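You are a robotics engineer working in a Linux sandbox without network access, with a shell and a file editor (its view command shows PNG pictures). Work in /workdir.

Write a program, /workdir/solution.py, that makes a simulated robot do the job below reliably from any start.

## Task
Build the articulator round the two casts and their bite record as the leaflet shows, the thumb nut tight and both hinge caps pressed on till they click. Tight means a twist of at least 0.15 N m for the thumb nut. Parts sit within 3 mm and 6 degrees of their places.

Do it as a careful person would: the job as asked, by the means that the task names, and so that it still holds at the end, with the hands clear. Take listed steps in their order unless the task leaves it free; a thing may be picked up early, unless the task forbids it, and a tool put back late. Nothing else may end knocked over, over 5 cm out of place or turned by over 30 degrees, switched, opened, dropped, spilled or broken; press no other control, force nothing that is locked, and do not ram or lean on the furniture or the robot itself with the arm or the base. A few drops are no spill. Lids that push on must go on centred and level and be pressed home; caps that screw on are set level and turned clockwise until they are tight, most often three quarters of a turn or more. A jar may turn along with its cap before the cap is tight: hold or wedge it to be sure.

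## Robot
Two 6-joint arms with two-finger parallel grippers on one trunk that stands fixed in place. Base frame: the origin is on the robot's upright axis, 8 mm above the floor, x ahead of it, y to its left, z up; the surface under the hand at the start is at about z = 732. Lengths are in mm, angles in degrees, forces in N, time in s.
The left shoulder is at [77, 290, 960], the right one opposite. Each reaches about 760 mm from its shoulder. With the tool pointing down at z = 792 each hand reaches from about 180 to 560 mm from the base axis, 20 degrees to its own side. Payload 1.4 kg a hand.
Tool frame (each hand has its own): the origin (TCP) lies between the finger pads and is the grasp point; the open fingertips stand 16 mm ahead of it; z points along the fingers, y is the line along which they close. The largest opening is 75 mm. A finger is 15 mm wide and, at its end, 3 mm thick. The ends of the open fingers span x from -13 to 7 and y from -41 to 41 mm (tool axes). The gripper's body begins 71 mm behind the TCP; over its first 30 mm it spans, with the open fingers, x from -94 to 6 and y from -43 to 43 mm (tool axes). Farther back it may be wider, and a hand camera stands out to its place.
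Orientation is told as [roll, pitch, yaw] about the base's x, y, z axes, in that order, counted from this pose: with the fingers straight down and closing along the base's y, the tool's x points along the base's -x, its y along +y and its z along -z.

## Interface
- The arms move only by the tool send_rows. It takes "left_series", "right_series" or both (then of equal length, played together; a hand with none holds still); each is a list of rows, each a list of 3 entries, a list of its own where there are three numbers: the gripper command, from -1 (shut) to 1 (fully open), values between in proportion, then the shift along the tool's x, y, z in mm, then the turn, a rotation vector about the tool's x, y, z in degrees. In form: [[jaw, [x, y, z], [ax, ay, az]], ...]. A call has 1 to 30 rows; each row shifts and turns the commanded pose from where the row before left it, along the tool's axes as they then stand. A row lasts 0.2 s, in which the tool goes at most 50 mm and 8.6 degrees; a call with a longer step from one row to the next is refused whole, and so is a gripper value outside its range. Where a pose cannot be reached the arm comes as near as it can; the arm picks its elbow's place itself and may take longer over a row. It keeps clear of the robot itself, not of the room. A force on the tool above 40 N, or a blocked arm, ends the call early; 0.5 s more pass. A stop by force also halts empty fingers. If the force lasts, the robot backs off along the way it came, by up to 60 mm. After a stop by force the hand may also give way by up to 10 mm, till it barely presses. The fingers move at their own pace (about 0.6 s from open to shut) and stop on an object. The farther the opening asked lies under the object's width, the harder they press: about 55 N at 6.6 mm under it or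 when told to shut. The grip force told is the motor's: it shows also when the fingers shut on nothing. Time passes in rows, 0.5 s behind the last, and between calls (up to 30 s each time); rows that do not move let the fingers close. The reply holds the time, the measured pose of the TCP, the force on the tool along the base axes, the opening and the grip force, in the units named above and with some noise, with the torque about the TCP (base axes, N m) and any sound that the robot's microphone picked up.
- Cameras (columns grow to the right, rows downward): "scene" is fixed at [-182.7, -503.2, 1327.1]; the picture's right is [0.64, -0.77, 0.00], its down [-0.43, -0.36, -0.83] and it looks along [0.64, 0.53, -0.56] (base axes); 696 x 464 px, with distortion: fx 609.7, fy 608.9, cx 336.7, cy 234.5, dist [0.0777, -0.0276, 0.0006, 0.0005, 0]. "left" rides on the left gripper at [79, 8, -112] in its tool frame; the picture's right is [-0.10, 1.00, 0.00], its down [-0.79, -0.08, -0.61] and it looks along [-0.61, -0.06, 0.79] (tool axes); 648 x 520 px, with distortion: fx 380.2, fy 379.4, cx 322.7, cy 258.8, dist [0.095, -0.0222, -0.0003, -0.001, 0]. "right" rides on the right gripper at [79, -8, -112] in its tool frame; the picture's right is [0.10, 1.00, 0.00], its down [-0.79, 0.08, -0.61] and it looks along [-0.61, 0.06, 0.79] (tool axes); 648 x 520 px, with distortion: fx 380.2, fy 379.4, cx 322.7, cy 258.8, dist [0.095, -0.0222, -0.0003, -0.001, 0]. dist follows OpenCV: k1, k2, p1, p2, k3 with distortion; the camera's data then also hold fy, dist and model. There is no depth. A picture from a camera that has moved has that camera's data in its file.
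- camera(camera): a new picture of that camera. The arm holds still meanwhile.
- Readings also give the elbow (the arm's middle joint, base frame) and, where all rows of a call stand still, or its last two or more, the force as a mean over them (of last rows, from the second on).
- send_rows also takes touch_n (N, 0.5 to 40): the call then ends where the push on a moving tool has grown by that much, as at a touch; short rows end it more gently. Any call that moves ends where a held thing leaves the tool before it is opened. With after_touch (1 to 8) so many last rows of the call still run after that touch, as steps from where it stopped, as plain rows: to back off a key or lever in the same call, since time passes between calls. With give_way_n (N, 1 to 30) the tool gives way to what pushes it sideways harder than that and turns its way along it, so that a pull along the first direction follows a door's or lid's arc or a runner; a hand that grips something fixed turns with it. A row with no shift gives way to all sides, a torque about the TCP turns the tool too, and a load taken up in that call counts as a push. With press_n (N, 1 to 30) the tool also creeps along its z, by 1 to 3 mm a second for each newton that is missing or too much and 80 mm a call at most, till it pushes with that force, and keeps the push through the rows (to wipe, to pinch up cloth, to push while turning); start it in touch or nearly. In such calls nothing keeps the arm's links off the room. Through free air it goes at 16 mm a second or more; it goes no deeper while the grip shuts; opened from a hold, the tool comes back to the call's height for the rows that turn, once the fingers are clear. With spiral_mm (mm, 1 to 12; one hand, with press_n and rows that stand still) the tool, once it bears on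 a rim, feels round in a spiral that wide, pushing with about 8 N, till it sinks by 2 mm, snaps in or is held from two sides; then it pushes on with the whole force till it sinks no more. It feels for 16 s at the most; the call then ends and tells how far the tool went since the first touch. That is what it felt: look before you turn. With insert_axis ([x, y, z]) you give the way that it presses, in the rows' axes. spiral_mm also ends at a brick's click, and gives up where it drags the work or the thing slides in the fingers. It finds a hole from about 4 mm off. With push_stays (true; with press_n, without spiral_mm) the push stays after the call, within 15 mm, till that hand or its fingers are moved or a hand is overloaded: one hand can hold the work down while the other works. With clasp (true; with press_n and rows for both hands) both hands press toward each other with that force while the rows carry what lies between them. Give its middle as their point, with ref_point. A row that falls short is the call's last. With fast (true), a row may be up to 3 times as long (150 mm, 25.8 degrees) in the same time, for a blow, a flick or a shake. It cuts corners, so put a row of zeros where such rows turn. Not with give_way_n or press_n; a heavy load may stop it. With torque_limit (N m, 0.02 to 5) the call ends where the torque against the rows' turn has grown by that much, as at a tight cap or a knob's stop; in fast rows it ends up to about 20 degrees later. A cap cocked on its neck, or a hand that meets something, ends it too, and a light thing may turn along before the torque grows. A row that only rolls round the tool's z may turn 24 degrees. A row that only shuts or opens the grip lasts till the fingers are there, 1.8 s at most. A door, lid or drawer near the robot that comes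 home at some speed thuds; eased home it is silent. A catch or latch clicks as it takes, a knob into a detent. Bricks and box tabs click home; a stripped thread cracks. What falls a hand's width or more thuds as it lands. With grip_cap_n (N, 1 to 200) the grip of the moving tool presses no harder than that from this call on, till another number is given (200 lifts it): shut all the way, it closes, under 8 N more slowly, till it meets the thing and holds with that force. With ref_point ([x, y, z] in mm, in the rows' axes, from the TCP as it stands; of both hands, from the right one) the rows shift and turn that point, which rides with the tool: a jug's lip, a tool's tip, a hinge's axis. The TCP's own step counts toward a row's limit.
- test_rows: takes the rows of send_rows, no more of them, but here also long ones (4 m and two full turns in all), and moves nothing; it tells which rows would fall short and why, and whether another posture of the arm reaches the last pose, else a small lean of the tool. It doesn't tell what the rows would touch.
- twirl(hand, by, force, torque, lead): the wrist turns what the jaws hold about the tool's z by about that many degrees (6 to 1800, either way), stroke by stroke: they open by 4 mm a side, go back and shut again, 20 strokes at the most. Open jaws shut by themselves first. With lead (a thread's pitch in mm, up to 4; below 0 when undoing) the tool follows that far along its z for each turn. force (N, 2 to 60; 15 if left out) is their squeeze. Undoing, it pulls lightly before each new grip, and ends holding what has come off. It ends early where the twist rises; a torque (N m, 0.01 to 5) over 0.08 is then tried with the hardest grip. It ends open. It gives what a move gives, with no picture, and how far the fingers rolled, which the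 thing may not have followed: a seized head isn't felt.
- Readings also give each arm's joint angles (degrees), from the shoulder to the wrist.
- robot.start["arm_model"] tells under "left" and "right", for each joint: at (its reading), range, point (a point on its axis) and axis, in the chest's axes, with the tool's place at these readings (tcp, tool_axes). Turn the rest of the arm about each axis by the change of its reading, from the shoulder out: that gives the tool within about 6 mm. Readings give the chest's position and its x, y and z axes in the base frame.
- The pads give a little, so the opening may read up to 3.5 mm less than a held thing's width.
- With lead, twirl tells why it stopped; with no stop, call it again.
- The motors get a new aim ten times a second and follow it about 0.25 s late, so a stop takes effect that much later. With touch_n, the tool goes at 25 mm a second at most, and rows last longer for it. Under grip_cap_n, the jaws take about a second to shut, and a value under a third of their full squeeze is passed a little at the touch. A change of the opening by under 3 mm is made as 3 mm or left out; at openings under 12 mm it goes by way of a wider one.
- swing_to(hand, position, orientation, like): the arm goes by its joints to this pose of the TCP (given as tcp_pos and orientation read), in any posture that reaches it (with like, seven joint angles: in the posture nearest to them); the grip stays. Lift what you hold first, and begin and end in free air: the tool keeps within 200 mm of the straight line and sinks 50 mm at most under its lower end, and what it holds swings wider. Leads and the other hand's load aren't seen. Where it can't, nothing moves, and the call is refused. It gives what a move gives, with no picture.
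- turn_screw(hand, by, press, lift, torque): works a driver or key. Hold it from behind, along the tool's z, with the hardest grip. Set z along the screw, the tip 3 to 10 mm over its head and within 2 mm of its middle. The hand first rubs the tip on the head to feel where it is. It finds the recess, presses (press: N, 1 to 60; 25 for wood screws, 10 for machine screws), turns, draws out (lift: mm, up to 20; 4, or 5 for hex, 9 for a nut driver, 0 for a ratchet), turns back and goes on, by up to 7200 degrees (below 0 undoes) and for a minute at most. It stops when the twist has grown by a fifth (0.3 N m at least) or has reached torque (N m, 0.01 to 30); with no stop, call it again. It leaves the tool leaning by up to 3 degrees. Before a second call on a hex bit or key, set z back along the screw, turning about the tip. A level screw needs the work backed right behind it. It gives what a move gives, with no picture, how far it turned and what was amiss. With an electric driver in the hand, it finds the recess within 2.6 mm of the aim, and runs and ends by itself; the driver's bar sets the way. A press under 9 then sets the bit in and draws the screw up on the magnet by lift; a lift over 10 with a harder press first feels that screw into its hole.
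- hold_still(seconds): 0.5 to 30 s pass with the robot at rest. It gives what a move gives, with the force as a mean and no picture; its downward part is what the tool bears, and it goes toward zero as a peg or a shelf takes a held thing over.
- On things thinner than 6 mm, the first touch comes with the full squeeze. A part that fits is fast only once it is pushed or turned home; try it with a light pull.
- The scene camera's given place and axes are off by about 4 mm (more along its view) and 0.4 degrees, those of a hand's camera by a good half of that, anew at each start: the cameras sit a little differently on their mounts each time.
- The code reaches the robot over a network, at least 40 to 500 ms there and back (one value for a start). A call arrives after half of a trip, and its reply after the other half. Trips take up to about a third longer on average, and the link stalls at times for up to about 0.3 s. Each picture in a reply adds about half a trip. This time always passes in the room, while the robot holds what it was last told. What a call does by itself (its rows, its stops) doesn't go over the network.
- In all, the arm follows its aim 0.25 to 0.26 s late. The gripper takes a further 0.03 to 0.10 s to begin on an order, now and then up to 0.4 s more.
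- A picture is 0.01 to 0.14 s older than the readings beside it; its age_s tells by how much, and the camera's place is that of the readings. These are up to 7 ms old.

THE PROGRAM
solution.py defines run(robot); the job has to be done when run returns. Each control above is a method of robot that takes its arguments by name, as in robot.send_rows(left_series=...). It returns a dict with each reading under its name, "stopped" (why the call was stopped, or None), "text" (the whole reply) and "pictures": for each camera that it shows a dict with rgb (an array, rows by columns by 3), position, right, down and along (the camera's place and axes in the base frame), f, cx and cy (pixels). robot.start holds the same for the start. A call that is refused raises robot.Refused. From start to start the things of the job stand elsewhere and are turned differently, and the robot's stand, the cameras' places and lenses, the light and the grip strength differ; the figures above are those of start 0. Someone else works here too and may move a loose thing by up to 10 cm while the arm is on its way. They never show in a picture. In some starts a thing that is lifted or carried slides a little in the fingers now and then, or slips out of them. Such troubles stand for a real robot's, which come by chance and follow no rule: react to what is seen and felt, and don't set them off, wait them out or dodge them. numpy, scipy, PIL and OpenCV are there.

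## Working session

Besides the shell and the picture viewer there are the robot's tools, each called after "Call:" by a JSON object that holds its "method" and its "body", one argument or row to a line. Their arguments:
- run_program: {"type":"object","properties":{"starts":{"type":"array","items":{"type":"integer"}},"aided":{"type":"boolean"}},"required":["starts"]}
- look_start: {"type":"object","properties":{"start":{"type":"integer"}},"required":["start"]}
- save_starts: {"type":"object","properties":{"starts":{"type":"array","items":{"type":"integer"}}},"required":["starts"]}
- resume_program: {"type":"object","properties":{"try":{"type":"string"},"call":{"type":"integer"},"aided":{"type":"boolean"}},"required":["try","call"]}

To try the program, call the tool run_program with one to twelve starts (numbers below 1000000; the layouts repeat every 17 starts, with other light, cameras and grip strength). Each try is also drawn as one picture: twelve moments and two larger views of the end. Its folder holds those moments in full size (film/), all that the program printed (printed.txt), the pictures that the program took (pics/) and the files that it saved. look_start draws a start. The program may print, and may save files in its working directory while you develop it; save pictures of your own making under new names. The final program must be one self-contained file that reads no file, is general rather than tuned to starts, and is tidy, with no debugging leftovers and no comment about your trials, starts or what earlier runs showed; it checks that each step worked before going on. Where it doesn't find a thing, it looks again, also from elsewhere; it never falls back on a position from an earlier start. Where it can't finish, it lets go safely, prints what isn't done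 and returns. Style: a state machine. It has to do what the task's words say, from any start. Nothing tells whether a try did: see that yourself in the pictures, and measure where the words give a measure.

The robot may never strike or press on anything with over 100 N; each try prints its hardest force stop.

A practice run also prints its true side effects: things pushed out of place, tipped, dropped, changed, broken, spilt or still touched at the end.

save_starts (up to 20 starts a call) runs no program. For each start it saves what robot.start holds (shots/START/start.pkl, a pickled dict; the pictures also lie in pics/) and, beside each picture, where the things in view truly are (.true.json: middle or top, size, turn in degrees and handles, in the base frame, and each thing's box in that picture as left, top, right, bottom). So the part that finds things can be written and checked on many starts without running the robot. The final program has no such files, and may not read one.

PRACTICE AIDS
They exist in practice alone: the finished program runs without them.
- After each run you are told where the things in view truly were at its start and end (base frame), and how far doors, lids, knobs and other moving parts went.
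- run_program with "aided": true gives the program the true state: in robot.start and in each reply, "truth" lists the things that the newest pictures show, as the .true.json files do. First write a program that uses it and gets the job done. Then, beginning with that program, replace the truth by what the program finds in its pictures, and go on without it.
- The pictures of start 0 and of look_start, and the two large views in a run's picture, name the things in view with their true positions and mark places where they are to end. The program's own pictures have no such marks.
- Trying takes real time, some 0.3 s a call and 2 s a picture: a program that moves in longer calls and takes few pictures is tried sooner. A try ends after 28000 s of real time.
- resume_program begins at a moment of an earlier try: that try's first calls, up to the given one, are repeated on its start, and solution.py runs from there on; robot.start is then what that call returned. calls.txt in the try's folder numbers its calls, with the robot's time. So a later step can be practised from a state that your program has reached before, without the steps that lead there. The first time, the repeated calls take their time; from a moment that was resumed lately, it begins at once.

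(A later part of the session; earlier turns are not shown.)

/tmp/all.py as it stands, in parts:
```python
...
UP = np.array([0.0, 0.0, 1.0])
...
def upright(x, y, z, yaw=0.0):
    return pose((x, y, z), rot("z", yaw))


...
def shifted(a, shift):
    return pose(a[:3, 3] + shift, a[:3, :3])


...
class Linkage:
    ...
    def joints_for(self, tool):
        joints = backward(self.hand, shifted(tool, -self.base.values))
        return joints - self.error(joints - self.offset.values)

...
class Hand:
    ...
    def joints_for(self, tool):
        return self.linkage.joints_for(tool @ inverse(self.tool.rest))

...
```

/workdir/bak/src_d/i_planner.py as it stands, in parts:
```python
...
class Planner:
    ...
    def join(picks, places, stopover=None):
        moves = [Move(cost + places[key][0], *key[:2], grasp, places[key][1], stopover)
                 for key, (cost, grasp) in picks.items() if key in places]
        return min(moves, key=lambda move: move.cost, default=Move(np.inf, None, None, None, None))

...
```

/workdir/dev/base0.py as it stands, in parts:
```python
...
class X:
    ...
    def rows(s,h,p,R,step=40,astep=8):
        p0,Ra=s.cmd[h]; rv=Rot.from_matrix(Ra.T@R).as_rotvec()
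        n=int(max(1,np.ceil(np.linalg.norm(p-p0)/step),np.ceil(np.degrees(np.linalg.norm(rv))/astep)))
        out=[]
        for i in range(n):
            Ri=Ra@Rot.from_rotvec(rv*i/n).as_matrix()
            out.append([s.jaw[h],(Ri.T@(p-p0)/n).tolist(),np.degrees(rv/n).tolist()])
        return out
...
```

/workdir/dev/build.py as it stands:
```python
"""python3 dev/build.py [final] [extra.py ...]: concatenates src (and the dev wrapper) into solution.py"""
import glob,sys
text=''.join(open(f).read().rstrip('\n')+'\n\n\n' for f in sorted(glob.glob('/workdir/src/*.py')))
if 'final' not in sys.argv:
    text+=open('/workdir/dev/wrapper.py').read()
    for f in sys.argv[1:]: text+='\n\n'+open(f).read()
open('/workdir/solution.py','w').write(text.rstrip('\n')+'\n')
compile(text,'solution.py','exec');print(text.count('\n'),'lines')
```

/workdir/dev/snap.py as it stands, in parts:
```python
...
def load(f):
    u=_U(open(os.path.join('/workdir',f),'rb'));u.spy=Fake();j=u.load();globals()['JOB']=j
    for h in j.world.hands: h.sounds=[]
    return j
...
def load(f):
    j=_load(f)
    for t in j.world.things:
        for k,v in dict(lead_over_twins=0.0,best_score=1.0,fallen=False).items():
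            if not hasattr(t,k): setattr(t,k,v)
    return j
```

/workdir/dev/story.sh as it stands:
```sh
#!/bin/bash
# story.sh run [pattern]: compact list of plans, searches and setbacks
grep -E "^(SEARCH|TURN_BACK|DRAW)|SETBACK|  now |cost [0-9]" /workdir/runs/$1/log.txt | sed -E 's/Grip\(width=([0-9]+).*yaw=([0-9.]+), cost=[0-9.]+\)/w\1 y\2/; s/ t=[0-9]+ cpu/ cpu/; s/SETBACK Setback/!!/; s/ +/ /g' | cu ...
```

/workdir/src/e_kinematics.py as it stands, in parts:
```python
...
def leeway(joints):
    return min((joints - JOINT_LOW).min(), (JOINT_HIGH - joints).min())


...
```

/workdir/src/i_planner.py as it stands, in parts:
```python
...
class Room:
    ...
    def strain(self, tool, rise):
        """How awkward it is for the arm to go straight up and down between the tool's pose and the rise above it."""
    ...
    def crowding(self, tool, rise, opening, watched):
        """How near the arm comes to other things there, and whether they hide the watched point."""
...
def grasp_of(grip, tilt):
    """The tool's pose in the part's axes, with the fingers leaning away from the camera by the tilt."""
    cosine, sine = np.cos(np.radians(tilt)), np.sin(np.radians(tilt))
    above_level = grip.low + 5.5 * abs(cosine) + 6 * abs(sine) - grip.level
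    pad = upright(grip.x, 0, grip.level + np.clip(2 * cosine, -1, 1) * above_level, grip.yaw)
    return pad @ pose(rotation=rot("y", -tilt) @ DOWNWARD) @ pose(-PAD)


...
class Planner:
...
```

```bash
cd /workdir && python3 dev/build.py final && cp solution.py bak/solution_final_o.py && diff -rq src bak/src_o; cat src/h_world.py
```

```text
2748 lines
# ---------------------------------------------------------------------------
# Finding the things and keeping track of them
# ---------------------------------------------------------------------------

MODEL_ERROR = spread(0.15, 0.1)
CAMERA_ERROR = spread(0.5, 0.15)
ANYWHERE = spread([40, 40, 0.15], [0.15, 0.15, 15])
NUDGED = spread([4, 4, 0.1], [0.1, 0.1, 5])
PLAY = spread([1.5, 1.5, 0.5], [0.8, 0.8, 2])
SLID = spread(3, 5)
TUMBLED = spread(5, [10, 10, 6])
LYING = spread([5, 5, 0.5], [1, 1, 6])
SLIDING = spread([6, 0.3, 7], [1.5, 9, 1.5])
LEVEL = spread([1e3, 1e3, 0.6], [0.9, 0.9, 1e3])
GOOD_FIT, SURE_FIT = 0.5, 0.8


def carried(doubt, frame):
    """A doubt about a frame, in the axes that the frame is given in."""
    return adjoint(frame) @ doubt @ adjoint(frame).T


def in_fingers(rest, doubt):
    return carried(doubt, inverse(rest) @ pose(PAD))


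def about_middle(shape, rest, doubt):
    return carried(doubt, pose(shape.middle, rest[:3, :3].T))


class Thing(Node):
    def __init__(self, belief, name, kind, seat=(0, 0, 0), base=None):
        self.name, self.kind, self.shape, self.seat, self.base = name, kind, kind.shape, pose(seat), base
        self.found = self.fallen = self.set_on = self.fastened = False
        self.best_score = self.lead_over_twins = 0.0
        self.mishaps = collections.Counter()
        super().__init__(belief, None, np.eye(4), np.zeros((6, 6)))

    def attach(self, parent, rest, doubt):
        super().attach(parent, rest, self.possible(doubt))

    def possible(self, doubt):
        """A round thing's turn about its own axis neither shows nor matters, and a post cannot turn in its socket."""
        keep = np.array([1, 1, 1, 1, 1, self.kind.period != ROUND and not (self.kind is POST and self.set_on)])
        return doubt * keep * keep[:, None]

    def unsettle(self):
        self.belief.loosen(self, self.slack, 1.0)

    @property
    def slack(self):
        """How it may have moved unnoticed."""
        steady = self.loose and not self.leaning
        return self.possible(PLAY if self.done else about_middle(self.shape, self.rest, NUDGED) if steady else SLID)

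    @property
    def loose(self):
        """Whether it rests on the bench, rather than in the fingers or in another thing."""
        return self.parent.parent is None

    @property
    def leaning(self):
        return self.fallen and apply(self.rest - self.shape.laid_down(self.rest), self.shape.skin)[:, 2].max() > 3

    def lie_flat(self):
        """A fallen part that leans on nothing lies flat on the bench, whatever a picture seems to say."""
        if self.fallen and self.loose and not self.leaning:
            flat = self.shape.laid_down(self.rest)
            self.belief.learn(self.parent, self, flat, np.linalg.inv(about_middle(self.shape, flat, LEVEL / 4)))

    @property
    def middle(self):
        return apply(self.placed, self.shape.middle)

    @property
    def sought(self):
        """Whether to look out for it: it is missing, or what was taken for it has never fitted very well."""
        doubtful = not self.found or (self.loose and self.best_score < SURE_FIT)
        return doubtful and not self.fallen and self.name not in IN_STAND

    @property
    def done(self):
        return self.set_on and (self.fastened or self.kind not in (NUT, CAP))

    @property
    def meeting(self):
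        """The point of it at which it meets what it goes onto."""
        return self.kind.lead + max(self.base.seat[2, 3] - self.seat[2, 3], 0) * UP

    def centred(self, at):
        """The pose, shifted onto the middle of what the part goes onto."""
        return shifted(at, apply(self.base.placed @ inverse(self.base.seat) @ self.seat - at, self.meeting) * [1, 1, 0])

    def misfit(self, place):
        """The shift of its middle, its turn and its tilt, counted from a place."""
        off = inverse(place) @ self.placed
        turn = 0.0 if self.kind.period == ROUND else wrap(yaw_of(off), self.kind.period)
        return self.middle - apply(place, self.shape.middle), turn, tilt_of(off)

    def sits(self, place, limits):
        shift, turn, tilt = self.misfit(place)
        if self.kind in (NUT, CAP) and not self.fastened:
            shift, tilt = (shift - np.clip(shift[2], 0, self.kind.proud - 1) * UP) * [0.45, 0.45, 1], tilt / 2
        return norm(shift) < limits[0] and np.hypot(turn, tilt) < limits[1]

    def turns(self, first=0.0):
        return np.array([upright(0, 0, 0, first + yaw) for yaw in np.arange(0, 360, self.kind.period)])


class World:
    def __init__(self, robot):
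        self.robot, self.belief = robot, Belief()
        self.bench = Node(self.belief, None, pose((0, 0, 738)), spread([0, 0, 15], [0.03, 0.03, 0]))
        self.left, self.right = self.hands = [Hand(robot, self.belief, name) for name in SIDE]
        self.left.other, self.right.other = self.right, self.left
        self.frame, self.leaflet, self.stand = fixtures = [
            Thing(self.belief, *named) for named in (("frame", FRAME), ("leaflet", LEAFLET), ("stand", STAND))]
        self.named = {thing.name: thing for thing in fixtures}
        for name, kind, seat, base in STEPS:
            self.named[name] = Thing(self.belief, name, kind, seat, self.named[base])
        self.things = list(self.named.values())
        self.parts = self.things[len(fixtures):]
        self.site = None

    def study_fingers(self, hand):
        """Finds how the camera sits on its mount from the outlines of the fingers."""
        fit = Fit(hand.picture(), finger_outlines(hand.gap), *self.belief.expect(hand.camera, hand.tool), reach=20)
        if fit.score > GOOD_FIT:
            self.belief.learn(hand.camera, hand.tool, fit.at, fit.information, fit.pull)

    def look(self, hand):
        sight = Sight(self, hand, hand.picture())
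        sight.study()
        return sight

    def settle(self, part, placed):
        """Takes a part that has fallen to be where it was found."""
        if part.kind.reversible and tilt_of(placed) > 90:
            placed = placed @ pose(part.shape.middle, rot("x", 180)) @ pose(-part.shape.middle)
        parent = next((holder for holder, place in self.sockets(part)
                       if norm(apply(placed - holder.placed @ place, part.kind.lead) * [1, 1, 0.4]) < 8
                       and tilt_of(placed) < 20), self.bench)
        part.found = part.fallen = True
        part.attach(parent, inverse(parent.placed) @ placed, spread(1.5, 2))
        part.lie_flat()

    def laid_down(self, shape, placed):
        return self.bench.placed @ shape.laid_down(inverse(self.bench.placed) @ placed)

    def sockets(self, part):
        """What the part can be stuck into, and where."""
        holes = [(self.stand, turn @ pose(IN_STAND[part.name])) for turn in self.stand.turns() if part.name in IN_STAND]
        return holes + [(self.frame, other.seat) for other in self.parts if other.kind is part.kind]

    def solids(self, but):
        return [planes for thing in self.things if thing.found and but not in (thing, thing.parent)
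                for planes in screens_of(thing.shape, thing.placed)]

    def vacant(self, thing, position):
        """Whether the thing could lie there: over the bench, and not where another thing is."""
        return self.on_bench(position) and outside(self.solids(thing), position) > 2

    def jostle(self, share=0.1):
        """The frame and all that is on it may have shifted under a touch, but seated parts stay level and together."""
        self.belief.loosen(self.frame, NUDGED / 200, 1.0)
        for part in self.parts:
            if part.parent is self.frame:
                self.belief.loosen(part, part.possible(share * PLAY), 1.0)
            if part.done:
                level = upright(*part.rest[:2, 3], part.seat[2, 3], yaw_of(part.rest))
                self.belief.learn(self.frame, part, level, np.linalg.inv(LEVEL))
                sideways = adjoint(pose(-part.meeting))[:2] / part.kind.play
                self.belief.learn(part.base, part, inverse(part.base.placed) @ part.centred(part.placed), sideways.T @ sideways)

    def place_of(self, part):
        """Where the leaflet draws the part."""
        return self.frame.placed @ part.seat

    def seat_of(self, part):
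        return part.centred(self.place_of(part))

    def on_bench(self, positions):
        if self.site is None:
            return (np.abs(positions[..., :2] - [475, 0]) < [275, 500]).all(-1)
        return (np.abs(apply(inverse(self.site), positions)[..., :2] - [75, -25]) < [295, 495]).all(-1)


class Sight:
    """What one picture tells of the world."""

    def __init__(self, world, hand, view):
        self.world, self.belief, self.hand, self.camera, self.view = world, world.belief, hand, hand.camera, view
        self.eye, self.gripper = hand.camera.placed, gripper_shape(round(hand.gap))
        self.confirmed, self.screened = {}, []

    def study(self):
        """Learns from the surest fits first, so that they guide the others."""
        world = self.world
        fits = {thing: self.fit(thing) for thing in world.things if thing.found and self.in_view(thing)}
        for thing in sorted(fits, key=lambda thing: -fits[thing].score * min(fits[thing].support, 40) ** 0.25):
            if fits[thing].seen > 0.15:
                self.track(thing)
        self.screened = [thing for thing, fit in fits.items() if fit.seen < 0.25]
        for thing in world.things:
            if thing.sought and (thing is world.frame or world.frame.parent):
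                self.find(thing)

    @property
    def shows_articulator(self):
        frame = self.world.frame
        return frame.found and any(thing is frame or thing.set_on for thing in self.confirmed)

    def in_view(self, thing):
        middle = apply(inverse(self.eye), thing.middle)
        return middle[2] > 30 and norm(middle[:2]) - thing.shape.radius < middle[2]

    def screens(self, thing, at):
        """The solids that may hide the thing, in the camera's axes."""
        screens = screens_of(self.gripper, inverse(self.camera.rest))
        middle, back, other_hand = apply(at, thing.shape.middle), inverse(self.eye), self.hand.other
        others = [(other.shape, at @ other.rest if other.parent is thing else back @ other.placed)
                  for other in self.world.things if other is not thing and other.found]
        for shape, other_at in others + [(gripper_shape(round(other_hand.gap)), back @ other_hand.tool.placed)]:
            there = apply(other_at, shape.middle)
            if norm(unit(there) - unit(middle)) < shape.radius / norm(there) + thing.shape.radius / norm(middle) + 0.05:
                screens += screens_of(shape, other_at)
        return screens

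    def fit(self, thing, slack=None):
        expected, doubt = self.belief.expect(self.camera, thing)
        return self.fit_near(thing, expected, doubt if slack is None else 3 * doubt + slack)

    def fit_near(self, thing, expected, doubt):
        """The best fit within the doubt, by way of a search where that spans more than a few pixels."""
        shape, view, doubt, screens = thing.shape, self.view, doubt + MODEL_ERROR, self.screens(thing, expected)
        fits = [Fit(view, shape, expected, doubt, screens, 5)]
        if fits[0].seen > 0.15 and fits[0].score < 0.93:
            blur, guesses = fits[0].outline.variants(expected, doubt)
            if blur > 2:
                starts = search(view, shape, guesses, screens, 2 * int(min(1.5 * blur + 2, 45)), thing.kind.colour, 2)
                fits += [Fit(view, shape, expected, doubt, screens, 6, start) for _, start in starts]
        return max(fits, key=lambda fit: fit.merit)

    def track(self, thing):
        fit = self.fit(thing)
        held = thing.parent is self.hand.tool
        if fit.seen > 0.35 and (fit.score < 0.8 or held):
            slack = thing.possible(in_fingers(thing.rest, SLIDING)) if held else thing.slack
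            moved = self.fit_slidden(thing, slack) if held else self.fit(thing, slack)
            if moved.merit > fit.merit + 0.08 and moved.score > GOOD_FIT + 0.05 and moved.seen > 0.3:
                self.belief.loosen(thing, slack, 1.0)
                fit = moved
        if fit.score > GOOD_FIT and fit.seen > 0.2:
            self.learn(thing, fit)
        elif thing.loose and fit.seen > 0.5 and fit.score < 0.3 and thing is not self.world.leaflet:
            thing.found = False
        if thing.kind.twins and thing.loose and fit.score > 0.35 and fit.seen > 0.2:
            self.tell_from_twins(thing, fit.at)

    def tell_from_twins(self, thing, at):
        """Adds up the evidence, picture by picture, for the pose against those that look much like it."""
        own, *others = (Fit(self.view, thing.shape, at @ twin, 10 * MODEL_ERROR, self.screens(thing, at @ twin), 4).evidence
                        for twin in (np.eye(4), *thing.kind.twins))
        thing.lead_over_twins = leads = 0.8 * thing.lead_over_twins + own - np.array(others)
        if leads.min() < 0:
            thing.attach(thing.parent, thing.rest @ thing.kind.twins[leads.argmin()], NUDGED / 4)
            thing.lead_over_twins = -leads.min()

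    def fit_slidden(self, thing, slack):
        """A held thing slides down along the pads and turns about the line between them."""
        expected, doubt = self.belief.expect(self.camera, thing)
        screens, down = self.screens(thing, expected), self.hand.tool.placed[2, :3] * [-1, 0, -1]
        guesses = [inverse(self.camera.rest) @ pose(PAD, rot("y", turn)) @ pose(slide * down - PAD) @ thing.rest
                   for turn in (-36, -27, -19, -12, -7, -3, 0, 3, 7, 12, 19, 27, 36) for slide in range(-4, 21, 4)]
        starts = [start for _, start in search(self.view, thing.shape, guesses, screens, 8, thing.kind.colour, 4)]
        fits = [Fit(self.view, thing.shape, expected, doubt + slack + MODEL_ERROR, screens, 6, start)
                for start in starts + [expected]]
        return max(fits, key=lambda fit: fit.merit)

    def learn(self, thing, fit):
        error = MODEL_ERROR * (100 if thing is self.world.leaflet else 25 if thing.fallen and thing.loose else 1)
        self.belief.learn(self.camera, thing, fit.at, fit.information, fit.pull, error)
        thing.lie_flat()
        self.eye, thing.best_score = self.camera.placed, max(thing.best_score, fit.score)
        self.confirmed[thing] = fit.score

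    def find(self, thing):
        """Looks for a thing that stands upright anywhere on the bench."""
        world, finds = self.world, []
        bench, doubt = self.belief.expect(self.camera, world.bench)
        score, seen = (0.45, 0.2) if thing is world.leaflet else (0.6, 0.6)
        score = thing.best_score + 0.1 if thing.found else score
        score, reaches = (SURE_FIT, (12, 24, 36)) if world.site is None else (score, (8,))
        for rest, reach in itertools.product(self.proposals(thing)[:10], reaches):
            prior = carried(doubt, inverse(rest)) + thing.possible(ANYWHERE) + MODEL_ERROR
            fit = Fit(self.view, thing.shape, bench @ rest, prior, self.screens(thing, bench @ rest), reach)
            if fit.score > score and fit.seen > seen and self.coloured(thing, fit):
                finds.append((fit, rest))
        if not finds:
            return
        fit, rest = max(finds, key=lambda find: find[0].score)
        thing.attach(world.bench, rest, ANYWHERE)
        thing.found, thing.best_score, thing.lead_over_twins = True, 0.0, 0.0
        self.learn(thing, fit)
        if thing.kind.twins:
            self.tell_from_twins(thing, fit.at)
        if world.site is None:
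            world.site = thing.placed
        if thing is world.stand:
            self.fill_stand()

    def coloured(self, thing, fit):
        inner = (fit.outline.pixels - 3 * fit.outline.normals)[fit.outline.contour]
        return not thing.kind.colour or self.view.sample(inner[None], self.view.colour(thing.kind.colour)).mean() > 0.3

    def proposals(self, thing, stances=(np.eye(4),), floors=(0,)):
        """Poses, at these heights over the bench, in which the thing would fit the picture, the likeliest first."""
        world, shape, found = self.world, thing.shape, []
        bench, reach = inverse(self.eye) @ world.bench.placed, 16 + 2 * int(min(shape.radius / 12, 14))
        spots = self.behind_frame if thing is world.leaflet else self.blobs if thing.kind.colour else self.sweep
        for stance in stances:
            for rests in spots(thing, bench, stance, floors):
                guesses = [bench @ rest @ stance for rest in rests]
                screens = self.screens(thing, guesses[0])
                for score, start in search(self.view, shape, guesses, screens, reach, thing.kind.colour, 3):
                    start = start @ inverse(stance)
                    position = self.on_plane(bench, start[:3, 3], rests[0][2, 3])
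                    found.append((score, upright(*position, yaw_of(inverse(bench) @ start)) @ stance))
        return [rest for _, rest in sorted(found, key=lambda item: -item[0])]

    def explain(self, but):
        """Marks the gripper and the edges of all known things in the view."""
        known = self.gripper_mask()
        for thing in self.world.things:
            if thing.found and thing is not but:
                at = inverse(self.eye) @ thing.placed
                outline = Outline(self.view, thing.shape, at, self.screens(thing, at), None)
                half = outline.normals[:, ::-1] * [1, -1] * outline.length[:, None] / 2
                dashes = np.stack([outline.pixels - half, outline.pixels + half], 1).round().astype(np.int32)
                cv2.polylines(known, dashes, False, 1, 8 if thing is self.world.leaflet else 4)
        self.view.explain(known)

    def strokes(self):
        """The rays to both ends of each straight edge in the picture that is not explained."""
        view = self.view
        ends = cv2.createLineSegmentDetector().detect(cv2.cvtColor(view.rgb, cv2.COLOR_RGB2GRAY))[0].reshape(-1, 2, 2)
        explained = view.sample(np.linspace(ends[:, 0], ends[:, 1], 12), view.explained).mean(0) > 0.7
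        return view.rays(ends).reshape(-1, 2, 3)[(norm(ends[:, 0] - ends[:, 1]) > 20) & ~explained] @ self.eye[:3, :3].T

    def support(self, points):
        """How clearly the picture shows an edge along each column of points."""
        pixels = self.view.project(apply(inverse(self.eye), points))
        bins = direction_bins((pixels[-1] - pixels[0])[:, ::-1] * [1, -1])
        x, y = np.clip(pixels.round().astype(int), -1, [self.view.width, self.view.height]).T + SEARCH_PAD
        return np.array(self.view.edges)[bins[:, None], y, x].mean(1)

    def gripper_mask(self):
        mask = np.zeros(self.view.rgb.shape[:2], np.uint8)
        for corners in self.gripper.corners:
            hull = cv2.convexHull(self.view.project(apply(inverse(self.camera.rest), corners)).astype(np.int32))
            cv2.polylines(cv2.fillConvexPoly(mask, hull, 1), [hull], True, 1, 9)
        return mask

    def fill_stand(self):
        """The posts and the pin stand in the stand's holes; each is confirmed before it is gripped."""
        world = self.world
        nearer = min(world.stand.turns(), key=lambda turn: norm(apply(world.stand.placed @ turn, IN_STAND["left post"])
                                                                - world.frame.middle))
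        for name, hole in IN_STAND.items():
            thing = world.named[name]
            if thing.parent in (None, world.stand):
                lean = 2.0 if thing.kind is PIN else 0.5
                thing.attach(world.stand, nearer @ pose(hole), spread([0.4, 0.4, 0.3], [lean, lean, 1.5]))
                thing.found = True

    @staticmethod
    def on_plane(bench, ray, height):
        """Where a ray meets the level plane at a height over the bench, in the bench's axes."""
        eye, way = inverse(bench)[:3, 3], ray @ bench[:3, :3]
        return eye + way * (height - eye[2]) / min(way[2], -1e-6)

    def behind_frame(self, *_):
        site = inverse(self.world.bench.placed) @ self.world.site
        yield [site @ upright(x, y, 0, yaw) for x in range(190, 320, 30) for y in range(-120, 121, 40) for yaw in (-4, 0, 4)]

    def blobs(self, thing, bench, stance, floors):
        """For each patch of the thing's colour and size, the ways in which it might lie there."""
        world, shape = self.world, thing.shape
        mask = (self.view.colour(thing.kind.colour) > 0.5) * (1 - self.gripper_mask())
        mask = cv2.morphologyEx(mask, cv2.MORPH_OPEN, np.ones((3, 3), np.uint8))
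        _, _, stats, centres = cv2.connectedComponentsWithStats(mask)
        middle, solids, found = apply(stance, shape.middle)[2], world.solids(thing), []
        for area, ray in zip(stats[1:, cv2.CC_STAT_AREA], self.view.rays(centres)[1:]):
            for floor in floors:
                position = self.on_plane(bench, ray, floor + middle)
                size = shape.radius * self.view.focal[0] / max(apply(bench, position)[2], 1)
                there = apply(world.bench.placed, position)
                if 0.3 < area / size ** 2 < 5 and world.vacant(thing, there):
                    if not floor or outside(solids, there - middle * UP) < 8:
                        yaws = thing.kind.yaws(stance, 15 if shape.radius < 60 else 7.5)
                        found.append((-area, [upright(*position[:2], floor, yaw) for yaw in yaws]))
        return [rests for _, rests in sorted(found, key=lambda item: item[0])[:8]]

    def sweep(self, thing, bench, *_, cell=1.5):
        """The likeliest places of a flat thing's outline, in the picture redrawn as if taken from straight above."""
        middle = thing.shape.middle[2]
        y, x = np.mgrid[-560:660:cell, 180:860:cell].astype(np.float32)
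        pixels = self.view.project(apply(bench, np.stack([x, y, np.full_like(x, 2 * middle)], -1)))
        rows, columns = np.nonzero(self.view.inside(pixels))
        if not len(rows):
            return []
        window = np.s_[rows.min():rows.max() + 1, columns.min():columns.max() + 1]
        x, y, pixels = x[window], y[window], pixels[window]
        shown = padded(self.view.inside(pixels).astype(np.float32), 0)
        maps = [layer * shown for layer in edge_maps(self.view.sample(pixels))]
        points, _, outward, _, contour = thing.shape.seen_from(1e4 * UP + 1)
        chosen = np.flatnonzero(contour)[::max(1, contour.sum() // 60)]
        found = []
        for yaw in np.arange(0, thing.kind.period, 4):
            turn = rot("z", yaw).T
            offsets = np.round(points[chosen] @ turn / cell).astype(int) + SEARCH_PAD
            score = sum(maps[b][row:row + x.shape[0]:2, column:column + x.shape[1]:2]
                        for b, (column, row, _) in zip(direction_bins(outward[chosen] @ turn), offsets))
            _, top, _, (column, row) = cv2.minMaxLoc(score)
            position = np.array([x[2 * row, 2 * column], y[2 * row, 2 * column], middle])
            if top > 0.4 * len(chosen) and self.world.vacant(thing, apply(self.world.bench.placed, position)):
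                found.append((-top, [upright(*position[:2], 0, yaw)]))
        return [rests for _, rests in sorted(found, key=lambda item: item[0])[:4]]
```

```bash
cd /workdir && for r in runs/*; do n=${r##*start}; if [ -f $r/log.txt ] && [ $((n%17)) = 16 ]; then echo -n "$r: "; grep -m1 "^    incisal table True" $r/log.txt | tr '\n' ' '; bash dev/story.sh ${r#runs/} | cut -c1-170; fi; done; ls runs/058_start5014/s00* | head; sed -n 1,75p src/c_parts.py
```

```text
runs/024_start16:     incisal table True False [520.5 438.7 740.6] -90.0 0.0  !!('it has moved')|
runs/026_start16:     incisal table True False [518.6 439.1 741. ] -90.0 0.0  incisal table left w30 y0.0 tilt 12 cost 0.1 | mounting plate left w54 y0.0 tilt 24 cost 2.1 | lower cast left w58 y0.0 tilt 24 cost 2.2 | bite record left w48 y270 tilt
runs/030_start16:     incisal table True True [471.   95.4 751.9] -86.4 0.4 SEARCH incisal table #38 cpu=10| now True [519.18 442.99 742.84] tilt 0|SEARCH right cap #56 cpu=22| now True [870.89 367.03 737.98] tilt 0| incisal table left w30 y0.0 t
runs/031_start33:     incisal table True False [517.8 437.2 751.2] -90.0 0.0  incisal table left w30 y0.0 tilt 12 cost 0.1 | mounting plate left w54 y0.0 tilt 24 cost 2.1 | lower cast left w58 y0.0 tilt 24 cost 2.2 | bite record left w48 y270 tilt
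runs/037_start50:     incisal table True True [465.9  93.  764. ] -86.0 0.9 SEARCH incisal table #37 cpu=10| now True [516.16 440.84 752.05] tilt 0| incisal table left w30 y0.0 tilt 12 cost 0.1 | mounting plate left w54 y0.0 tilt 24 cost 2.1 | lo
runs/042_start1002:     incisal table True False [679.3 -53.2 740.1] -90.0 0.0 SEARCH left post #74 cpu=23| now True [ 387.56 -528.19 796.78] tilt 0| incisal table right w30 y0.0 tilt 49 cost 8.1 | mounting plate right w54 y0.0 tilt 24 cost 1.0 | lo
runs/042_start1070:     incisal table True False [679.3 -52.  747.7] -90.0 0.0 SEARCH left post #74 cpu=23| now True [ 386.68 -527.34 801.38] tilt 0| touch right cost 3.8 lean 48 [-20. -34.64 0. ]|DRAW incisal table #81 cpu=33| now True [658.74 -83.
runs/044_start1002:     incisal table True False [676.7 -53.8 740.9] -90.0 0.0  incisal table right w30 y0.0 tilt 49 cost 9.3 | SETBACK (none) SHOVE frame [-21. 48. 0.] -10| !!('the frame is not where it was')|TURN_BACK incisal table #76 cpu=15|SEAR
runs/045_start1002:     incisal table True True [ 393.1 -265.3  754.1] -130.6 1.0 SEARCH incisal table #122 cpu=0| now True [675.98 -59.14 746.37] tilt 50| touch right cost 4.2 lean 48 [-20. 34.64 0. ]|DRAW incisal table #142 cpu=17| !!('it did not fol
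runs/054_start1002:     incisal table True False [676.9 -54.  741. ] -90.0 0.0  touch right cost 4.1 lean 48 [ 6.95 -39.39 0. ]|DRAW incisal table #42 cpu=18| now True [681.81 -53.8 742.14] tilt 0| incisal table right w30 y0.0 tilt 44 cost 16.4 |   
runs/054_start50:     incisal table True False [513.9 439.7 752.5] -90.0 0.0  incisal table left w30 y0.0 tilt 12 cost 0.1 | mounting plate left w54 y0.0 tilt 24 cost 2.1 | lower cast left w58 y0.0 tilt 24 cost 2.2 | bite record left w48 y270 tilt
runs/058_start5014:     incisal table True False [681.  -46.  746.8] -90.0 0.0  touch right cost 4.2 lean 48 [ 6.95 -39.39 0. ]|DRAW incisal table #42 cpu=25| !!('it did not follow the fingers')| incisal table right w30 y0.0 tilt 44 cost 7.4 | !!('i
runs/058_start5014/s0042_choose.pkl
runs/058_start5014/s0060_recover.pkl
runs/058_start5014/s0065_choose.pkl
runs/058_start5014/s0069_recover.pkl
runs/058_start5014/s0070_choose.pkl
runs/058_start5014/s0070_search.pkl
runs/058_start5014/s0090_choose.pkl
# ---------------------------------------------------------------------------
# The gripper
# ---------------------------------------------------------------------------

WIDE_OPEN, HALF_OPEN, SPARE_OPENING = 75.0, 42.0, 16.0
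PAD = np.array([0.0, 0.0, 10.0])
FINGER_OUTER = np.array([(6.0, 2.8, 14.3), (6.16, 7.53, -12.72), (6.4, 23.14, -50.6)])
FINGER_INNER = np.array([(5.4, 0.03, 14.46), (-5.13, 0.0, 14.52), (-18.7, 0.08, -0.82), (-45.8, 1.96, -30.6)])
FINGER_SECTIONS = ((15, -5.3, 0, 2.8), (-13, -30, 0.5, 7.5), (-55, -69, 2, 25), (-70, -84, 2, 25))


def finger_outlines(gap):
    shape = Shape(1.5)
    for side in (1, -1):
        outer, inner = ((line + [0, gap / 2, 0]) * [1, side, 1] for line in (FINGER_OUTER, FINGER_INNER))
        toward = unit(np.array([79, -side * gap / 2, -100.0]))
        tip = np.array([outer[0] + [0, 0.6 * side, 0.58], inner[0] + [0, -0.6 * side, 0.58]])
        shape.contour(outer, [0, side, 0], toward).contour(tip, UP, toward, 3).contour(inner, [0, -side, 0], toward)
    return shape


@functools.lru_cache(maxsize=None)
def gripper_shape(gap):
    shape = Shape()
    for side in (1, -1):
        for pair in zip(FINGER_SECTIONS, FINGER_SECTIONS[1:]):
            shape.solid([(x, side * (gap / 2 + y), z) for z, back, *ys in pair for x in (6.2, back) for y in ys])
    return shape.solid(list(itertools.product((-94, 6), (-50, 50), (-100, -67))))


# ---------------------------------------------------------------------------
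# The parts. Each has its origin under its middle, x toward the hinge, z up
# ---------------------------------------------------------------------------

CAST = mirrored([(28.5, 29), (-1.5, 29), (-22.5, 19), (-28.5, 0)])
TEETH_OUTSIDE = mirrored([(18, 26.9), (0, 23.2), (-14, 17.7), (-20.7, 8), (-22.3, 0)])
TEETH_INSIDE = mirrored([(17, 15), (0, 11), (-10, 8), (-15, 4), (-17, 0)])


def frame_shape():
    shape = Shape(3).prism(rectangle(47.6, 84, 74), 3.2, 28, 1.9, foot=0.7)
    shape.prism(rectangle(-30, 48.6, 36), 3.2, 18.3, 1.9, foot=0.7)
    shape.prism(rectangle(-84, -29, 20), 3.2, 18.4, 1.9, foot=0.7)
    shape.hole(rectangle(-12.3, 29.3, 16.45), 18.3, 0.3, 1.6).hole(circle(9.7, -63.1), 18.4, 0.3, 1.7)
    for y in (55.1, -55.1):
        shape.hole(rectangle(57.5, 74.1, 6.5, y), 28, 0.3, 1.5)
    return shape


def incisal_table_shape():
    shape = Shape(shade=6.9).prism(circle(15), 7, 22, 1).prism(circle(9), 0, 7, top=0, crease=0.5)
    return shape.hole(circle(7.9), 22, 0.3).hole(circle(4.9), 22, 0.3, 3.2)


def plate_shape():
    shape = Shape(2, "blue", 7.9).prism(rectangle(-27, 27, 27), 8, 20, 1.7)
    shape.prism(rectangle(-20, 20, 16), 0, 8, 1, top=0, side=0.3, foot=0.3, crease=1)
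    return shape.hole(rectangle(-18.7, 18.7, 14.5), 20, 0.3, 1.8)


def with_teeth(shape, roots, tips):
    for a, b, c, d in zip(TEETH_OUTSIDE, TEETH_OUTSIDE[1:], TEETH_INSIDE, TEETH_INSIDE[1:]):
        shape.solid([(*corner, z) for corner in (a, b, c, d) for z in (roots, tips)])
        a, b = np.r_[a, tips], np.r_[b, tips]
        shape.edge(a, b, np.sign(tips - roots) * UP, np.cross(unit(b - a), UP), 2.6, 0, 0.3)
    return shape


def lower_cast_shape():
    shape = Shape(2, "yellow", 7.9).prism(CAST, 8, 23.4, 0.5, crease=0.5)
    return with_teeth(shape.prism(rectangle(-18, 18, 14), 0, 8, top=0, side=0.3, foot=0.3, crease=1), 23.4, 39.1)


def record_shape():
    outline = mirrored([(24, 31.4), (-0.3, 27.1), (-17, 18.2), (-23.9, 7.3)])
```

```bash
cd /workdir && sed -n 120,211p src/c_parts.py; cat > /tmp/t.py <<'E'
from snap import *
for f in ('runs/058_start5014/s0042_choose.pkl','runs/054_start1002/s0042_choose.pkl','runs/042_start1070/s0081_choose.pkl'):
    j=load(f);w=j.world;p=w.named['incisal table'];print(f,p.middle)
    pl=Planner(w,p);at=p.placed
    turns=p.turns(np.degrees(np.arctan2(at[2,1],at[2,0])))
    for room in pl.rooms:
        for tilt in (24,36,40,44,49,51,54,-36,-44,-49,-54):
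            g=p.kind.grips[0];rows=[]
            for yaw in range(0,360,5):
                tool=at@upright(0,0,0,yaw)@grasp_of(g,tilt)
                q=room.hand.joints_for(tool);q2=room.hand.joints_for(shifted(tool,30*UP))
                rows.append((q2[2],q[2],yaw,leeway(q),room.strain(tool,30),room.crowding(tool,30,g.opening,p.middle) if q2[2]>18 else -1))
            rows.sort(reverse=True)
            if rows[0][0]>15: print(' ',room.hand.name,tilt,' | '.join('y%d %.0f/%.0f %.1f %.1f'%(r[2],r[0],r[1],r[4],r[5]) for r in sorted([r for r in rows if r[0]>20],key=lambda r:r[2])[::2]))
E
dev/py /tmp/t.py
```

```text
    lines = [[(x, -201, 0), (x, 201, 0)] for x in (7.5, 93, 180, 266.5)]
    lines += [[(7.5, y, 0), (266.5, y, 0)] for y in (-201, -101, 0, 101, 201)]
    for line in lines:
        shape.contour(apply(board, line), [1, 1, 1], board[:3, 2], 0.5)
    return shape.prism(rectangle(-90, 96, 200), 0, 3, top=0, side=0, foot=0)


@dataclass(frozen=True)
class Grip:
    """The fingers close across the part, turned by yaw, at x, on a band round the height level; their tips go down to low."""
    width: float
    level: float
    low: float
    x: float = 0.0
    yaw: float = 0.0
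    cost: float = 0.0

    @property
    def opening(self):
        return min(self.width + SPARE_OPENING, WIDE_OPEN)


def both_ways(*grips):
    return tuple(replace(grip, yaw=grip.yaw + turn) for grip in grips for turn in (0, 180))


@dataclass(frozen=True, eq=False)
class Kind:
    shape: Shape
    colour: str = None
    period: float = 360.0       # the turn after which it looks the same; ROUND for any turn
    grips: tuple = ()
    squeeze: float = 25.0       # N
    mouth: float = 8.0          # how far above its seat it first meets what takes it
    lead: tuple = (0, 0, 0)     # the point of it that goes in first
    proud: float = 3.5          # how far above its seat it may stand when it is let go
    play: float = 0.6           # how far it tends to lie off the middle of what takes it
    reversible: bool = False    # whether it is the same upside down
    twins: tuple = ()           # other poses in which it looks nearly the same

    def stances(self):
        """The different ways in which it can lie on the bench, upright first."""
        turns = [rot("z", yaw) @ rot("x", flip) for yaw in np.arange(0, 360, self.period)
                 for flip in ((0, 180) if self.reversible else (0,))]
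        downs = [-UP]
        for down in self.shape.footings:
            if cdist([turn @ down for turn in turns], downs).min() > 0.15:
                downs.append(down)
        return [self.shape.lying(rot("y", np.degrees(np.arccos(-z))) @ rot("z", -np.degrees(np.arctan2(y, x))))
                for x, y, z in downs]

    def yaws(self, stance, step):
        return np.arange(0, self.period if abs(stance[2, 2]) > 0.999 else 360, step)


ROUND = 15.0
FRAME = Kind(frame_shape(), "black")
LEAFLET = Kind(leaflet_shape(), twins=(upright(0, 100.5, 0, 0), upright(0, -100.5, 0, 0)))
STAND = Kind(Shape(3, "wood").prism(rectangle(-25, 25, 75), 0.2, 30, 1.5), "wood", 180)
INCISAL_TABLE = Kind(incisal_table_shape(), "ivory", ROUND, (Grip(30, 14.5, 10),), mouth=7)
PLATE = Kind(plate_shape(), "blue", 180, (Grip(54, 14, 10.5), Grip(54, 14, 10.5, yaw=90, cost=0.3)),
             twins=(upright(0, 0, 0, 90),))
LOWER_CAST = Kind(lower_cast_shape(), "yellow", 360, both_ways(Grip(58, 16, 11, x=7), Grip(57, 16, 11, yaw=90, cost=1)), 35)
RECORD = Kind(record_shape(), "purple", 360, both_ways(Grip(48, 5.5, 2.2, yaw=90), Grip(59, 5.5, 2.2, x=8, cost=1)),
              15, 3.5, proud=1.8, play=np.inf, reversible=True)
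UPPER_CAST = Kind(upper_cast_shape(), "green", 360, both_ways(Grip(58, 26, 20, x=7), Grip(57, 26, 20, yaw=90, cost=1)),
                  35, 3.5, proud=1.8, play=np.inf)
POST = Kind(post_shape(), None, 180, (Grip(18, 78, 72), Grip(22, 78, 72, yaw=90)), 40, 20, proud=8)
ARM = Kind(arm_shape(), None, 360, both_ways(Grip(26, 6, 2.5, x=19)), 50, 24, (10, 0, 0), 3.2, reversible=True)
NUT = Kind(nut_shape(), "brass", ROUND, (Grip(24, 7, 3),), 35, 12, proud=8.5, reversible=True)
CAP = Kind(cap_shape(), "red", ROUND, (Grip(27, 7.5, 3.5),), 30, 8, proud=4.2)
PIN = Kind(pin_shape(), None, ROUND, (Grip(18, 104, 97),), 35, 88, proud=5)

# The leaflet's steps: each part's name and kind, its seat on the frame, and what it goes onto.
STEPS = (
    ("incisal table", INCISAL_TABLE, (-62.8, 0, 10.3), "frame"),
    ("mounting plate", PLATE, (8.8, 0, 10), "frame"),
    ("lower cast", LOWER_CAST, (8.5, 0, 22), "mounting plate"),
    ("bite record", RECORD, (6, 0, 58.5), "lower cast"),
    ("upper cast", UPPER_CAST, (8.5, 0, 65.5), "bite record"),
    ("left post", POST, (66, 55, 8), "frame"),
    ("right post", POST, (66, -55, 8), "frame"),
    ("arm", ARM, (-1, 0, 102), "upper cast"),
    ("thumb nut", NUT, (9, 0, 114), "upper cast"),
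    ("left cap", CAP, (66, 55, 115.3), "left post"),
    ("right cap", CAP, (66, -55, 115.3), "right post"),
    ("incisal pin", PIN, (-62.3, 0, 26), "arm"),
)
IN_STAND = {"left post": (0, 50, 10), "right post": (0, -50, 10), "incisal pin": (0, 0, 5)}


runs/058_start5014/s0042_choose.pkl [681.03 -45.98 746.78]
  left 54 y325 24/23 inf inf | y335 24/23 inf inf
  left -36 y135 22/20 inf 1.5 | y145 34/33 inf 1.5 | y155 34/33 inf 1.5 | y165 23/21 inf 1.5
  left -44 y125 35/32 inf inf | y135 48/46 inf inf | y145 53/51 inf inf | y155 53/52 inf inf | y165 48/46 inf inf | y175 35/33 inf inf
  left -49 y120 35/31 inf inf | y130 51/49 inf inf | y140 58/56 inf inf | y150 60/58 inf inf | y160 58/56 inf inf | y170 51/49 inf inf | y180 36/32 inf inf
  left -54 y115 29/19 inf inf | y125 51/48 inf inf | y135 60/57 inf inf | y145 64/62 inf inf | y155 64/62 inf inf | y165 60/58 inf inf | y175 51/48 inf inf | y185 31/23 inf inf
  right 44 y5 28/30 7.1 inf | y15 35/36 3.6 inf | y25 36/37 3.3 inf | y35 32/33 4.8 inf
  right 49 y0 43/44 2.0 inf | y10 50/50 0.7 inf | y20 52/52 0.4 inf | y30 51/51 0.5 inf | y40 46/47 1.4 inf | y50 36/37 4.0 inf | y350 28/29 7.6 0.7
  right 51 y0 48/49 1.1 inf | y10 54/54 0.3 inf | y20 56/56 0.1 inf | y30 56/56 0.2 inf | y40 51/51 0.7 inf | y50 42/43 2.5 inf | y345 23/24 inf inf | y355 44/44 2.1 inf
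  right 54 y0 55/55 0.5 inf | y10 60/60 0.1 inf | y20 62/62 0.0 inf | y30 61/61 0.1 inf | y40 57/57 0.3 inf | y50 50/49 1.3 inf | y60 34/34 5.3 inf | y350 45/45 2.2 inf
  right -36 y165 34/33 inf 1.5 | y175 52/51 inf 3.6 | y185 61/60 inf inf | y195 65/64 inf 6.7 | y205 66/65 inf inf | y215 63/62 inf inf | y225 56/56 inf inf | y235 43/42 inf inf
  right -44 y160 38/36 inf inf | y170 58/56 inf inf | y180 68/67 inf inf | y190 74/72 inf inf | y200 76/75 inf inf | y210 75/74 inf inf | y220 71/69 inf inf | y230 62/61 inf inf | y240 48/46 inf inf
  right -49 y155 28/22 inf inf | y165 56/54 inf inf | y175 68/67 inf inf | y185 76/74 inf inf | y195 80/78 inf inf | y205 80/78 inf inf | y215 78/76 inf inf | y225 72/70 inf inf | y235 62/60 inf inf | y245 43/41 inf inf
  right -54 y155 37/32 inf inf | y165 60/57 inf inf | y175 72/70 inf inf | y185 79/77 inf inf | y195 83/80 inf inf | y205 83/81 inf inf | y215 81/79 inf inf | y225 75/73 inf inf | y235 66/63 inf inf | y245 49/46 inf inf
runs/054_start1002/s0042_choose.pkl [676.9  -54.   741.02]
  left 54 y325 25/23 inf inf | y335 25/23 inf inf
  left -36 y135 23/19 inf 1.5 | y145 34/32 inf 1.5 | y155 34/32 inf 1.5 | y165 22/18 inf 1.5
  left -44 y125 35/31 inf inf | y135 48/46 inf inf | y145 53/51 inf inf | y155 53/51 inf inf | y165 48/45 inf inf | y175 34/31 inf inf
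  left -49 y120 35/30 inf inf | y130 51/48 inf inf | y140 58/55 inf inf | y150 60/57 inf inf | y160 58/55 inf inf | y170 50/48 inf inf | y180 34/29 inf inf
  left -54 y115 29/17 inf inf | y125 50/47 inf inf | y135 60/57 inf inf | y145 64/61 inf inf | y155 64/61 inf inf | y165 59/56 inf inf | y175 50/46 inf inf | y185 28/14 inf inf
  right 44 y5 28/30 6.8 inf | y15 36/36 3.6 inf | y25 36/37 3.3 inf | y35 32/33 4.9 inf
  right 49 y0 44/44 2.0 inf | y10 50/50 0.7 inf | y20 52/52 0.4 inf | y30 51/51 0.6 inf | y40 46/46 1.4 inf | y50 36/36 4.2 inf | y350 29/29 7.2 0.7
  right 51 y0 49/49 1.1 inf | y10 54/54 0.3 inf | y20 56/56 0.1 inf | y30 55/55 0.2 inf | y40 51/51 0.8 inf | y50 42/42 2.6 inf | y345 24/24 inf inf | y355 44/44 2.1 inf
  right 54 y0 55/55 0.5 inf | y10 60/60 0.1 inf | y20 62/62 0.0 inf | y30 61/61 0.1 inf | y40 57/57 0.4 inf | y50 49/49 1.4 inf | y60 33/33 5.7 inf | y350 45/45 2.1 inf
  right -36 y165 35/33 inf 1.5 | y175 52/51 inf 4.3 | y185 61/60 inf inf | y195 65/64 inf 5.4 | y205 65/65 inf inf | y215 63/62 inf inf | y225 56/55 inf inf | y235 42/41 inf inf
  right -44 y160 39/36 inf inf | y170 58/56 inf inf | y180 68/66 inf inf | y190 73/72 inf inf | y200 76/74 inf inf | y210 75/73 inf inf | y220 70/69 inf inf | y230 62/60 inf inf | y240 47/45 inf inf
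  right -49 y155 29/22 inf inf | y165 56/53 inf inf | y175 68/66 inf inf | y185 76/74 inf inf | y195 79/77 inf inf | y205 80/78 inf inf | y215 77/75 inf inf | y225 71/69 inf inf | y235 61/59 inf inf | y245 42/39 inf inf
  right -54 y155 37/32 inf inf | y165 60/57 inf inf | y175 72/69 inf inf | y185 79/76 inf inf | y195 82/80 inf inf | y205 83/80 inf inf | y215 80/78 inf inf | y225 75/72 inf inf | y235 65/62 inf inf | y245 47/44 inf inf
runs/042_start1070/s0081_choose.pkl [679.05 -59.82 746.21]
  left -36 y140 23/20 inf 1.5 | y150 30/28 inf 1.5 | y160 22/18 inf 1.5
  left -44 y125 30/25 inf inf | y135 45/43 inf inf | y145 50/48 inf inf | y155 50/48 inf inf | y165 45/42 inf inf | y175 28/23 inf inf
  left -49 y120 30/24 inf inf | y130 48/45 inf inf | y140 56/53 inf inf | y150 58/55 inf inf | y160 55/53 inf inf | y170 48/45 inf inf | y180 28/20 inf inf
  left -54 y115 22/14 inf inf | y125 48/44 inf inf | y135 58/55 inf inf | y145 62/59 inf inf | y155 62/59 inf inf | y165 57/54 inf inf | y175 47/43 inf inf
  right 44 y5 28/30 6.9 inf | y15 35/36 3.7 inf | y25 35/37 3.5 inf | y35 30/32 5.4 5.7
  right 49 y0 44/44 1.9 inf | y10 50/50 0.7 inf | y20 52/52 0.4 inf | y30 50/51 0.6 inf | y40 45/46 1.5 inf | y50 34/35 4.5 inf | y355 38/39 3.3 3.4
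  right 51 y0 49/49 1.1 inf | y10 54/54 0.3 inf | y20 56/56 0.1 inf | y30 55/55 0.2 inf | y40 51/51 0.8 inf | y50 41/41 2.8 inf | y345 25/27 inf inf | y355 44/45 2.0 inf
  right 54 y0 55/55 0.5 inf | y10 60/60 0.1 inf | y20 62/62 0.0 inf | y30 61/61 0.1 inf | y40 57/57 0.4 inf | y50 49/48 1.5 inf | y60 31/32 6.5 inf | y345 38/38 4.0 inf | y355 51/51 1.0 inf
  right -36 y165 36/36 inf 1.5 | y175 53/52 inf 3.3 | y185 61/61 inf inf | y195 65/65 inf 2.2 | y205 65/65 inf inf | y215 62/62 inf inf | y225 55/55 inf inf | y235 41/41 inf inf
  right -44 y160 40/39 inf inf | y170 59/57 inf inf | y180 69/67 inf inf | y190 74/73 inf inf | y200 76/75 inf inf | y210 75/74 inf inf | y220 70/69 inf inf | y230 61/60 inf inf | y240 46/45 inf inf
  right -49 y155 33/29 inf inf | y165 57/55 inf inf | y175 69/68 inf inf | y185 76/75 inf inf | y195 80/78 inf inf | y205 80/79 inf inf | y215 77/76 inf inf | y225 71/70 inf inf | y235 61/59 inf inf | y245 41/38 inf inf
  right -54 y155 40/36 inf inf | y165 61/59 inf inf | y175 73/71 inf inf | y185 80/77 inf inf | y195 83/81 inf inf | y205 83/81 inf inf | y215 81/79 inf inf | y225 75/73 inf inf | y235 65/62 inf inf | y245 47/44 inf inf
```

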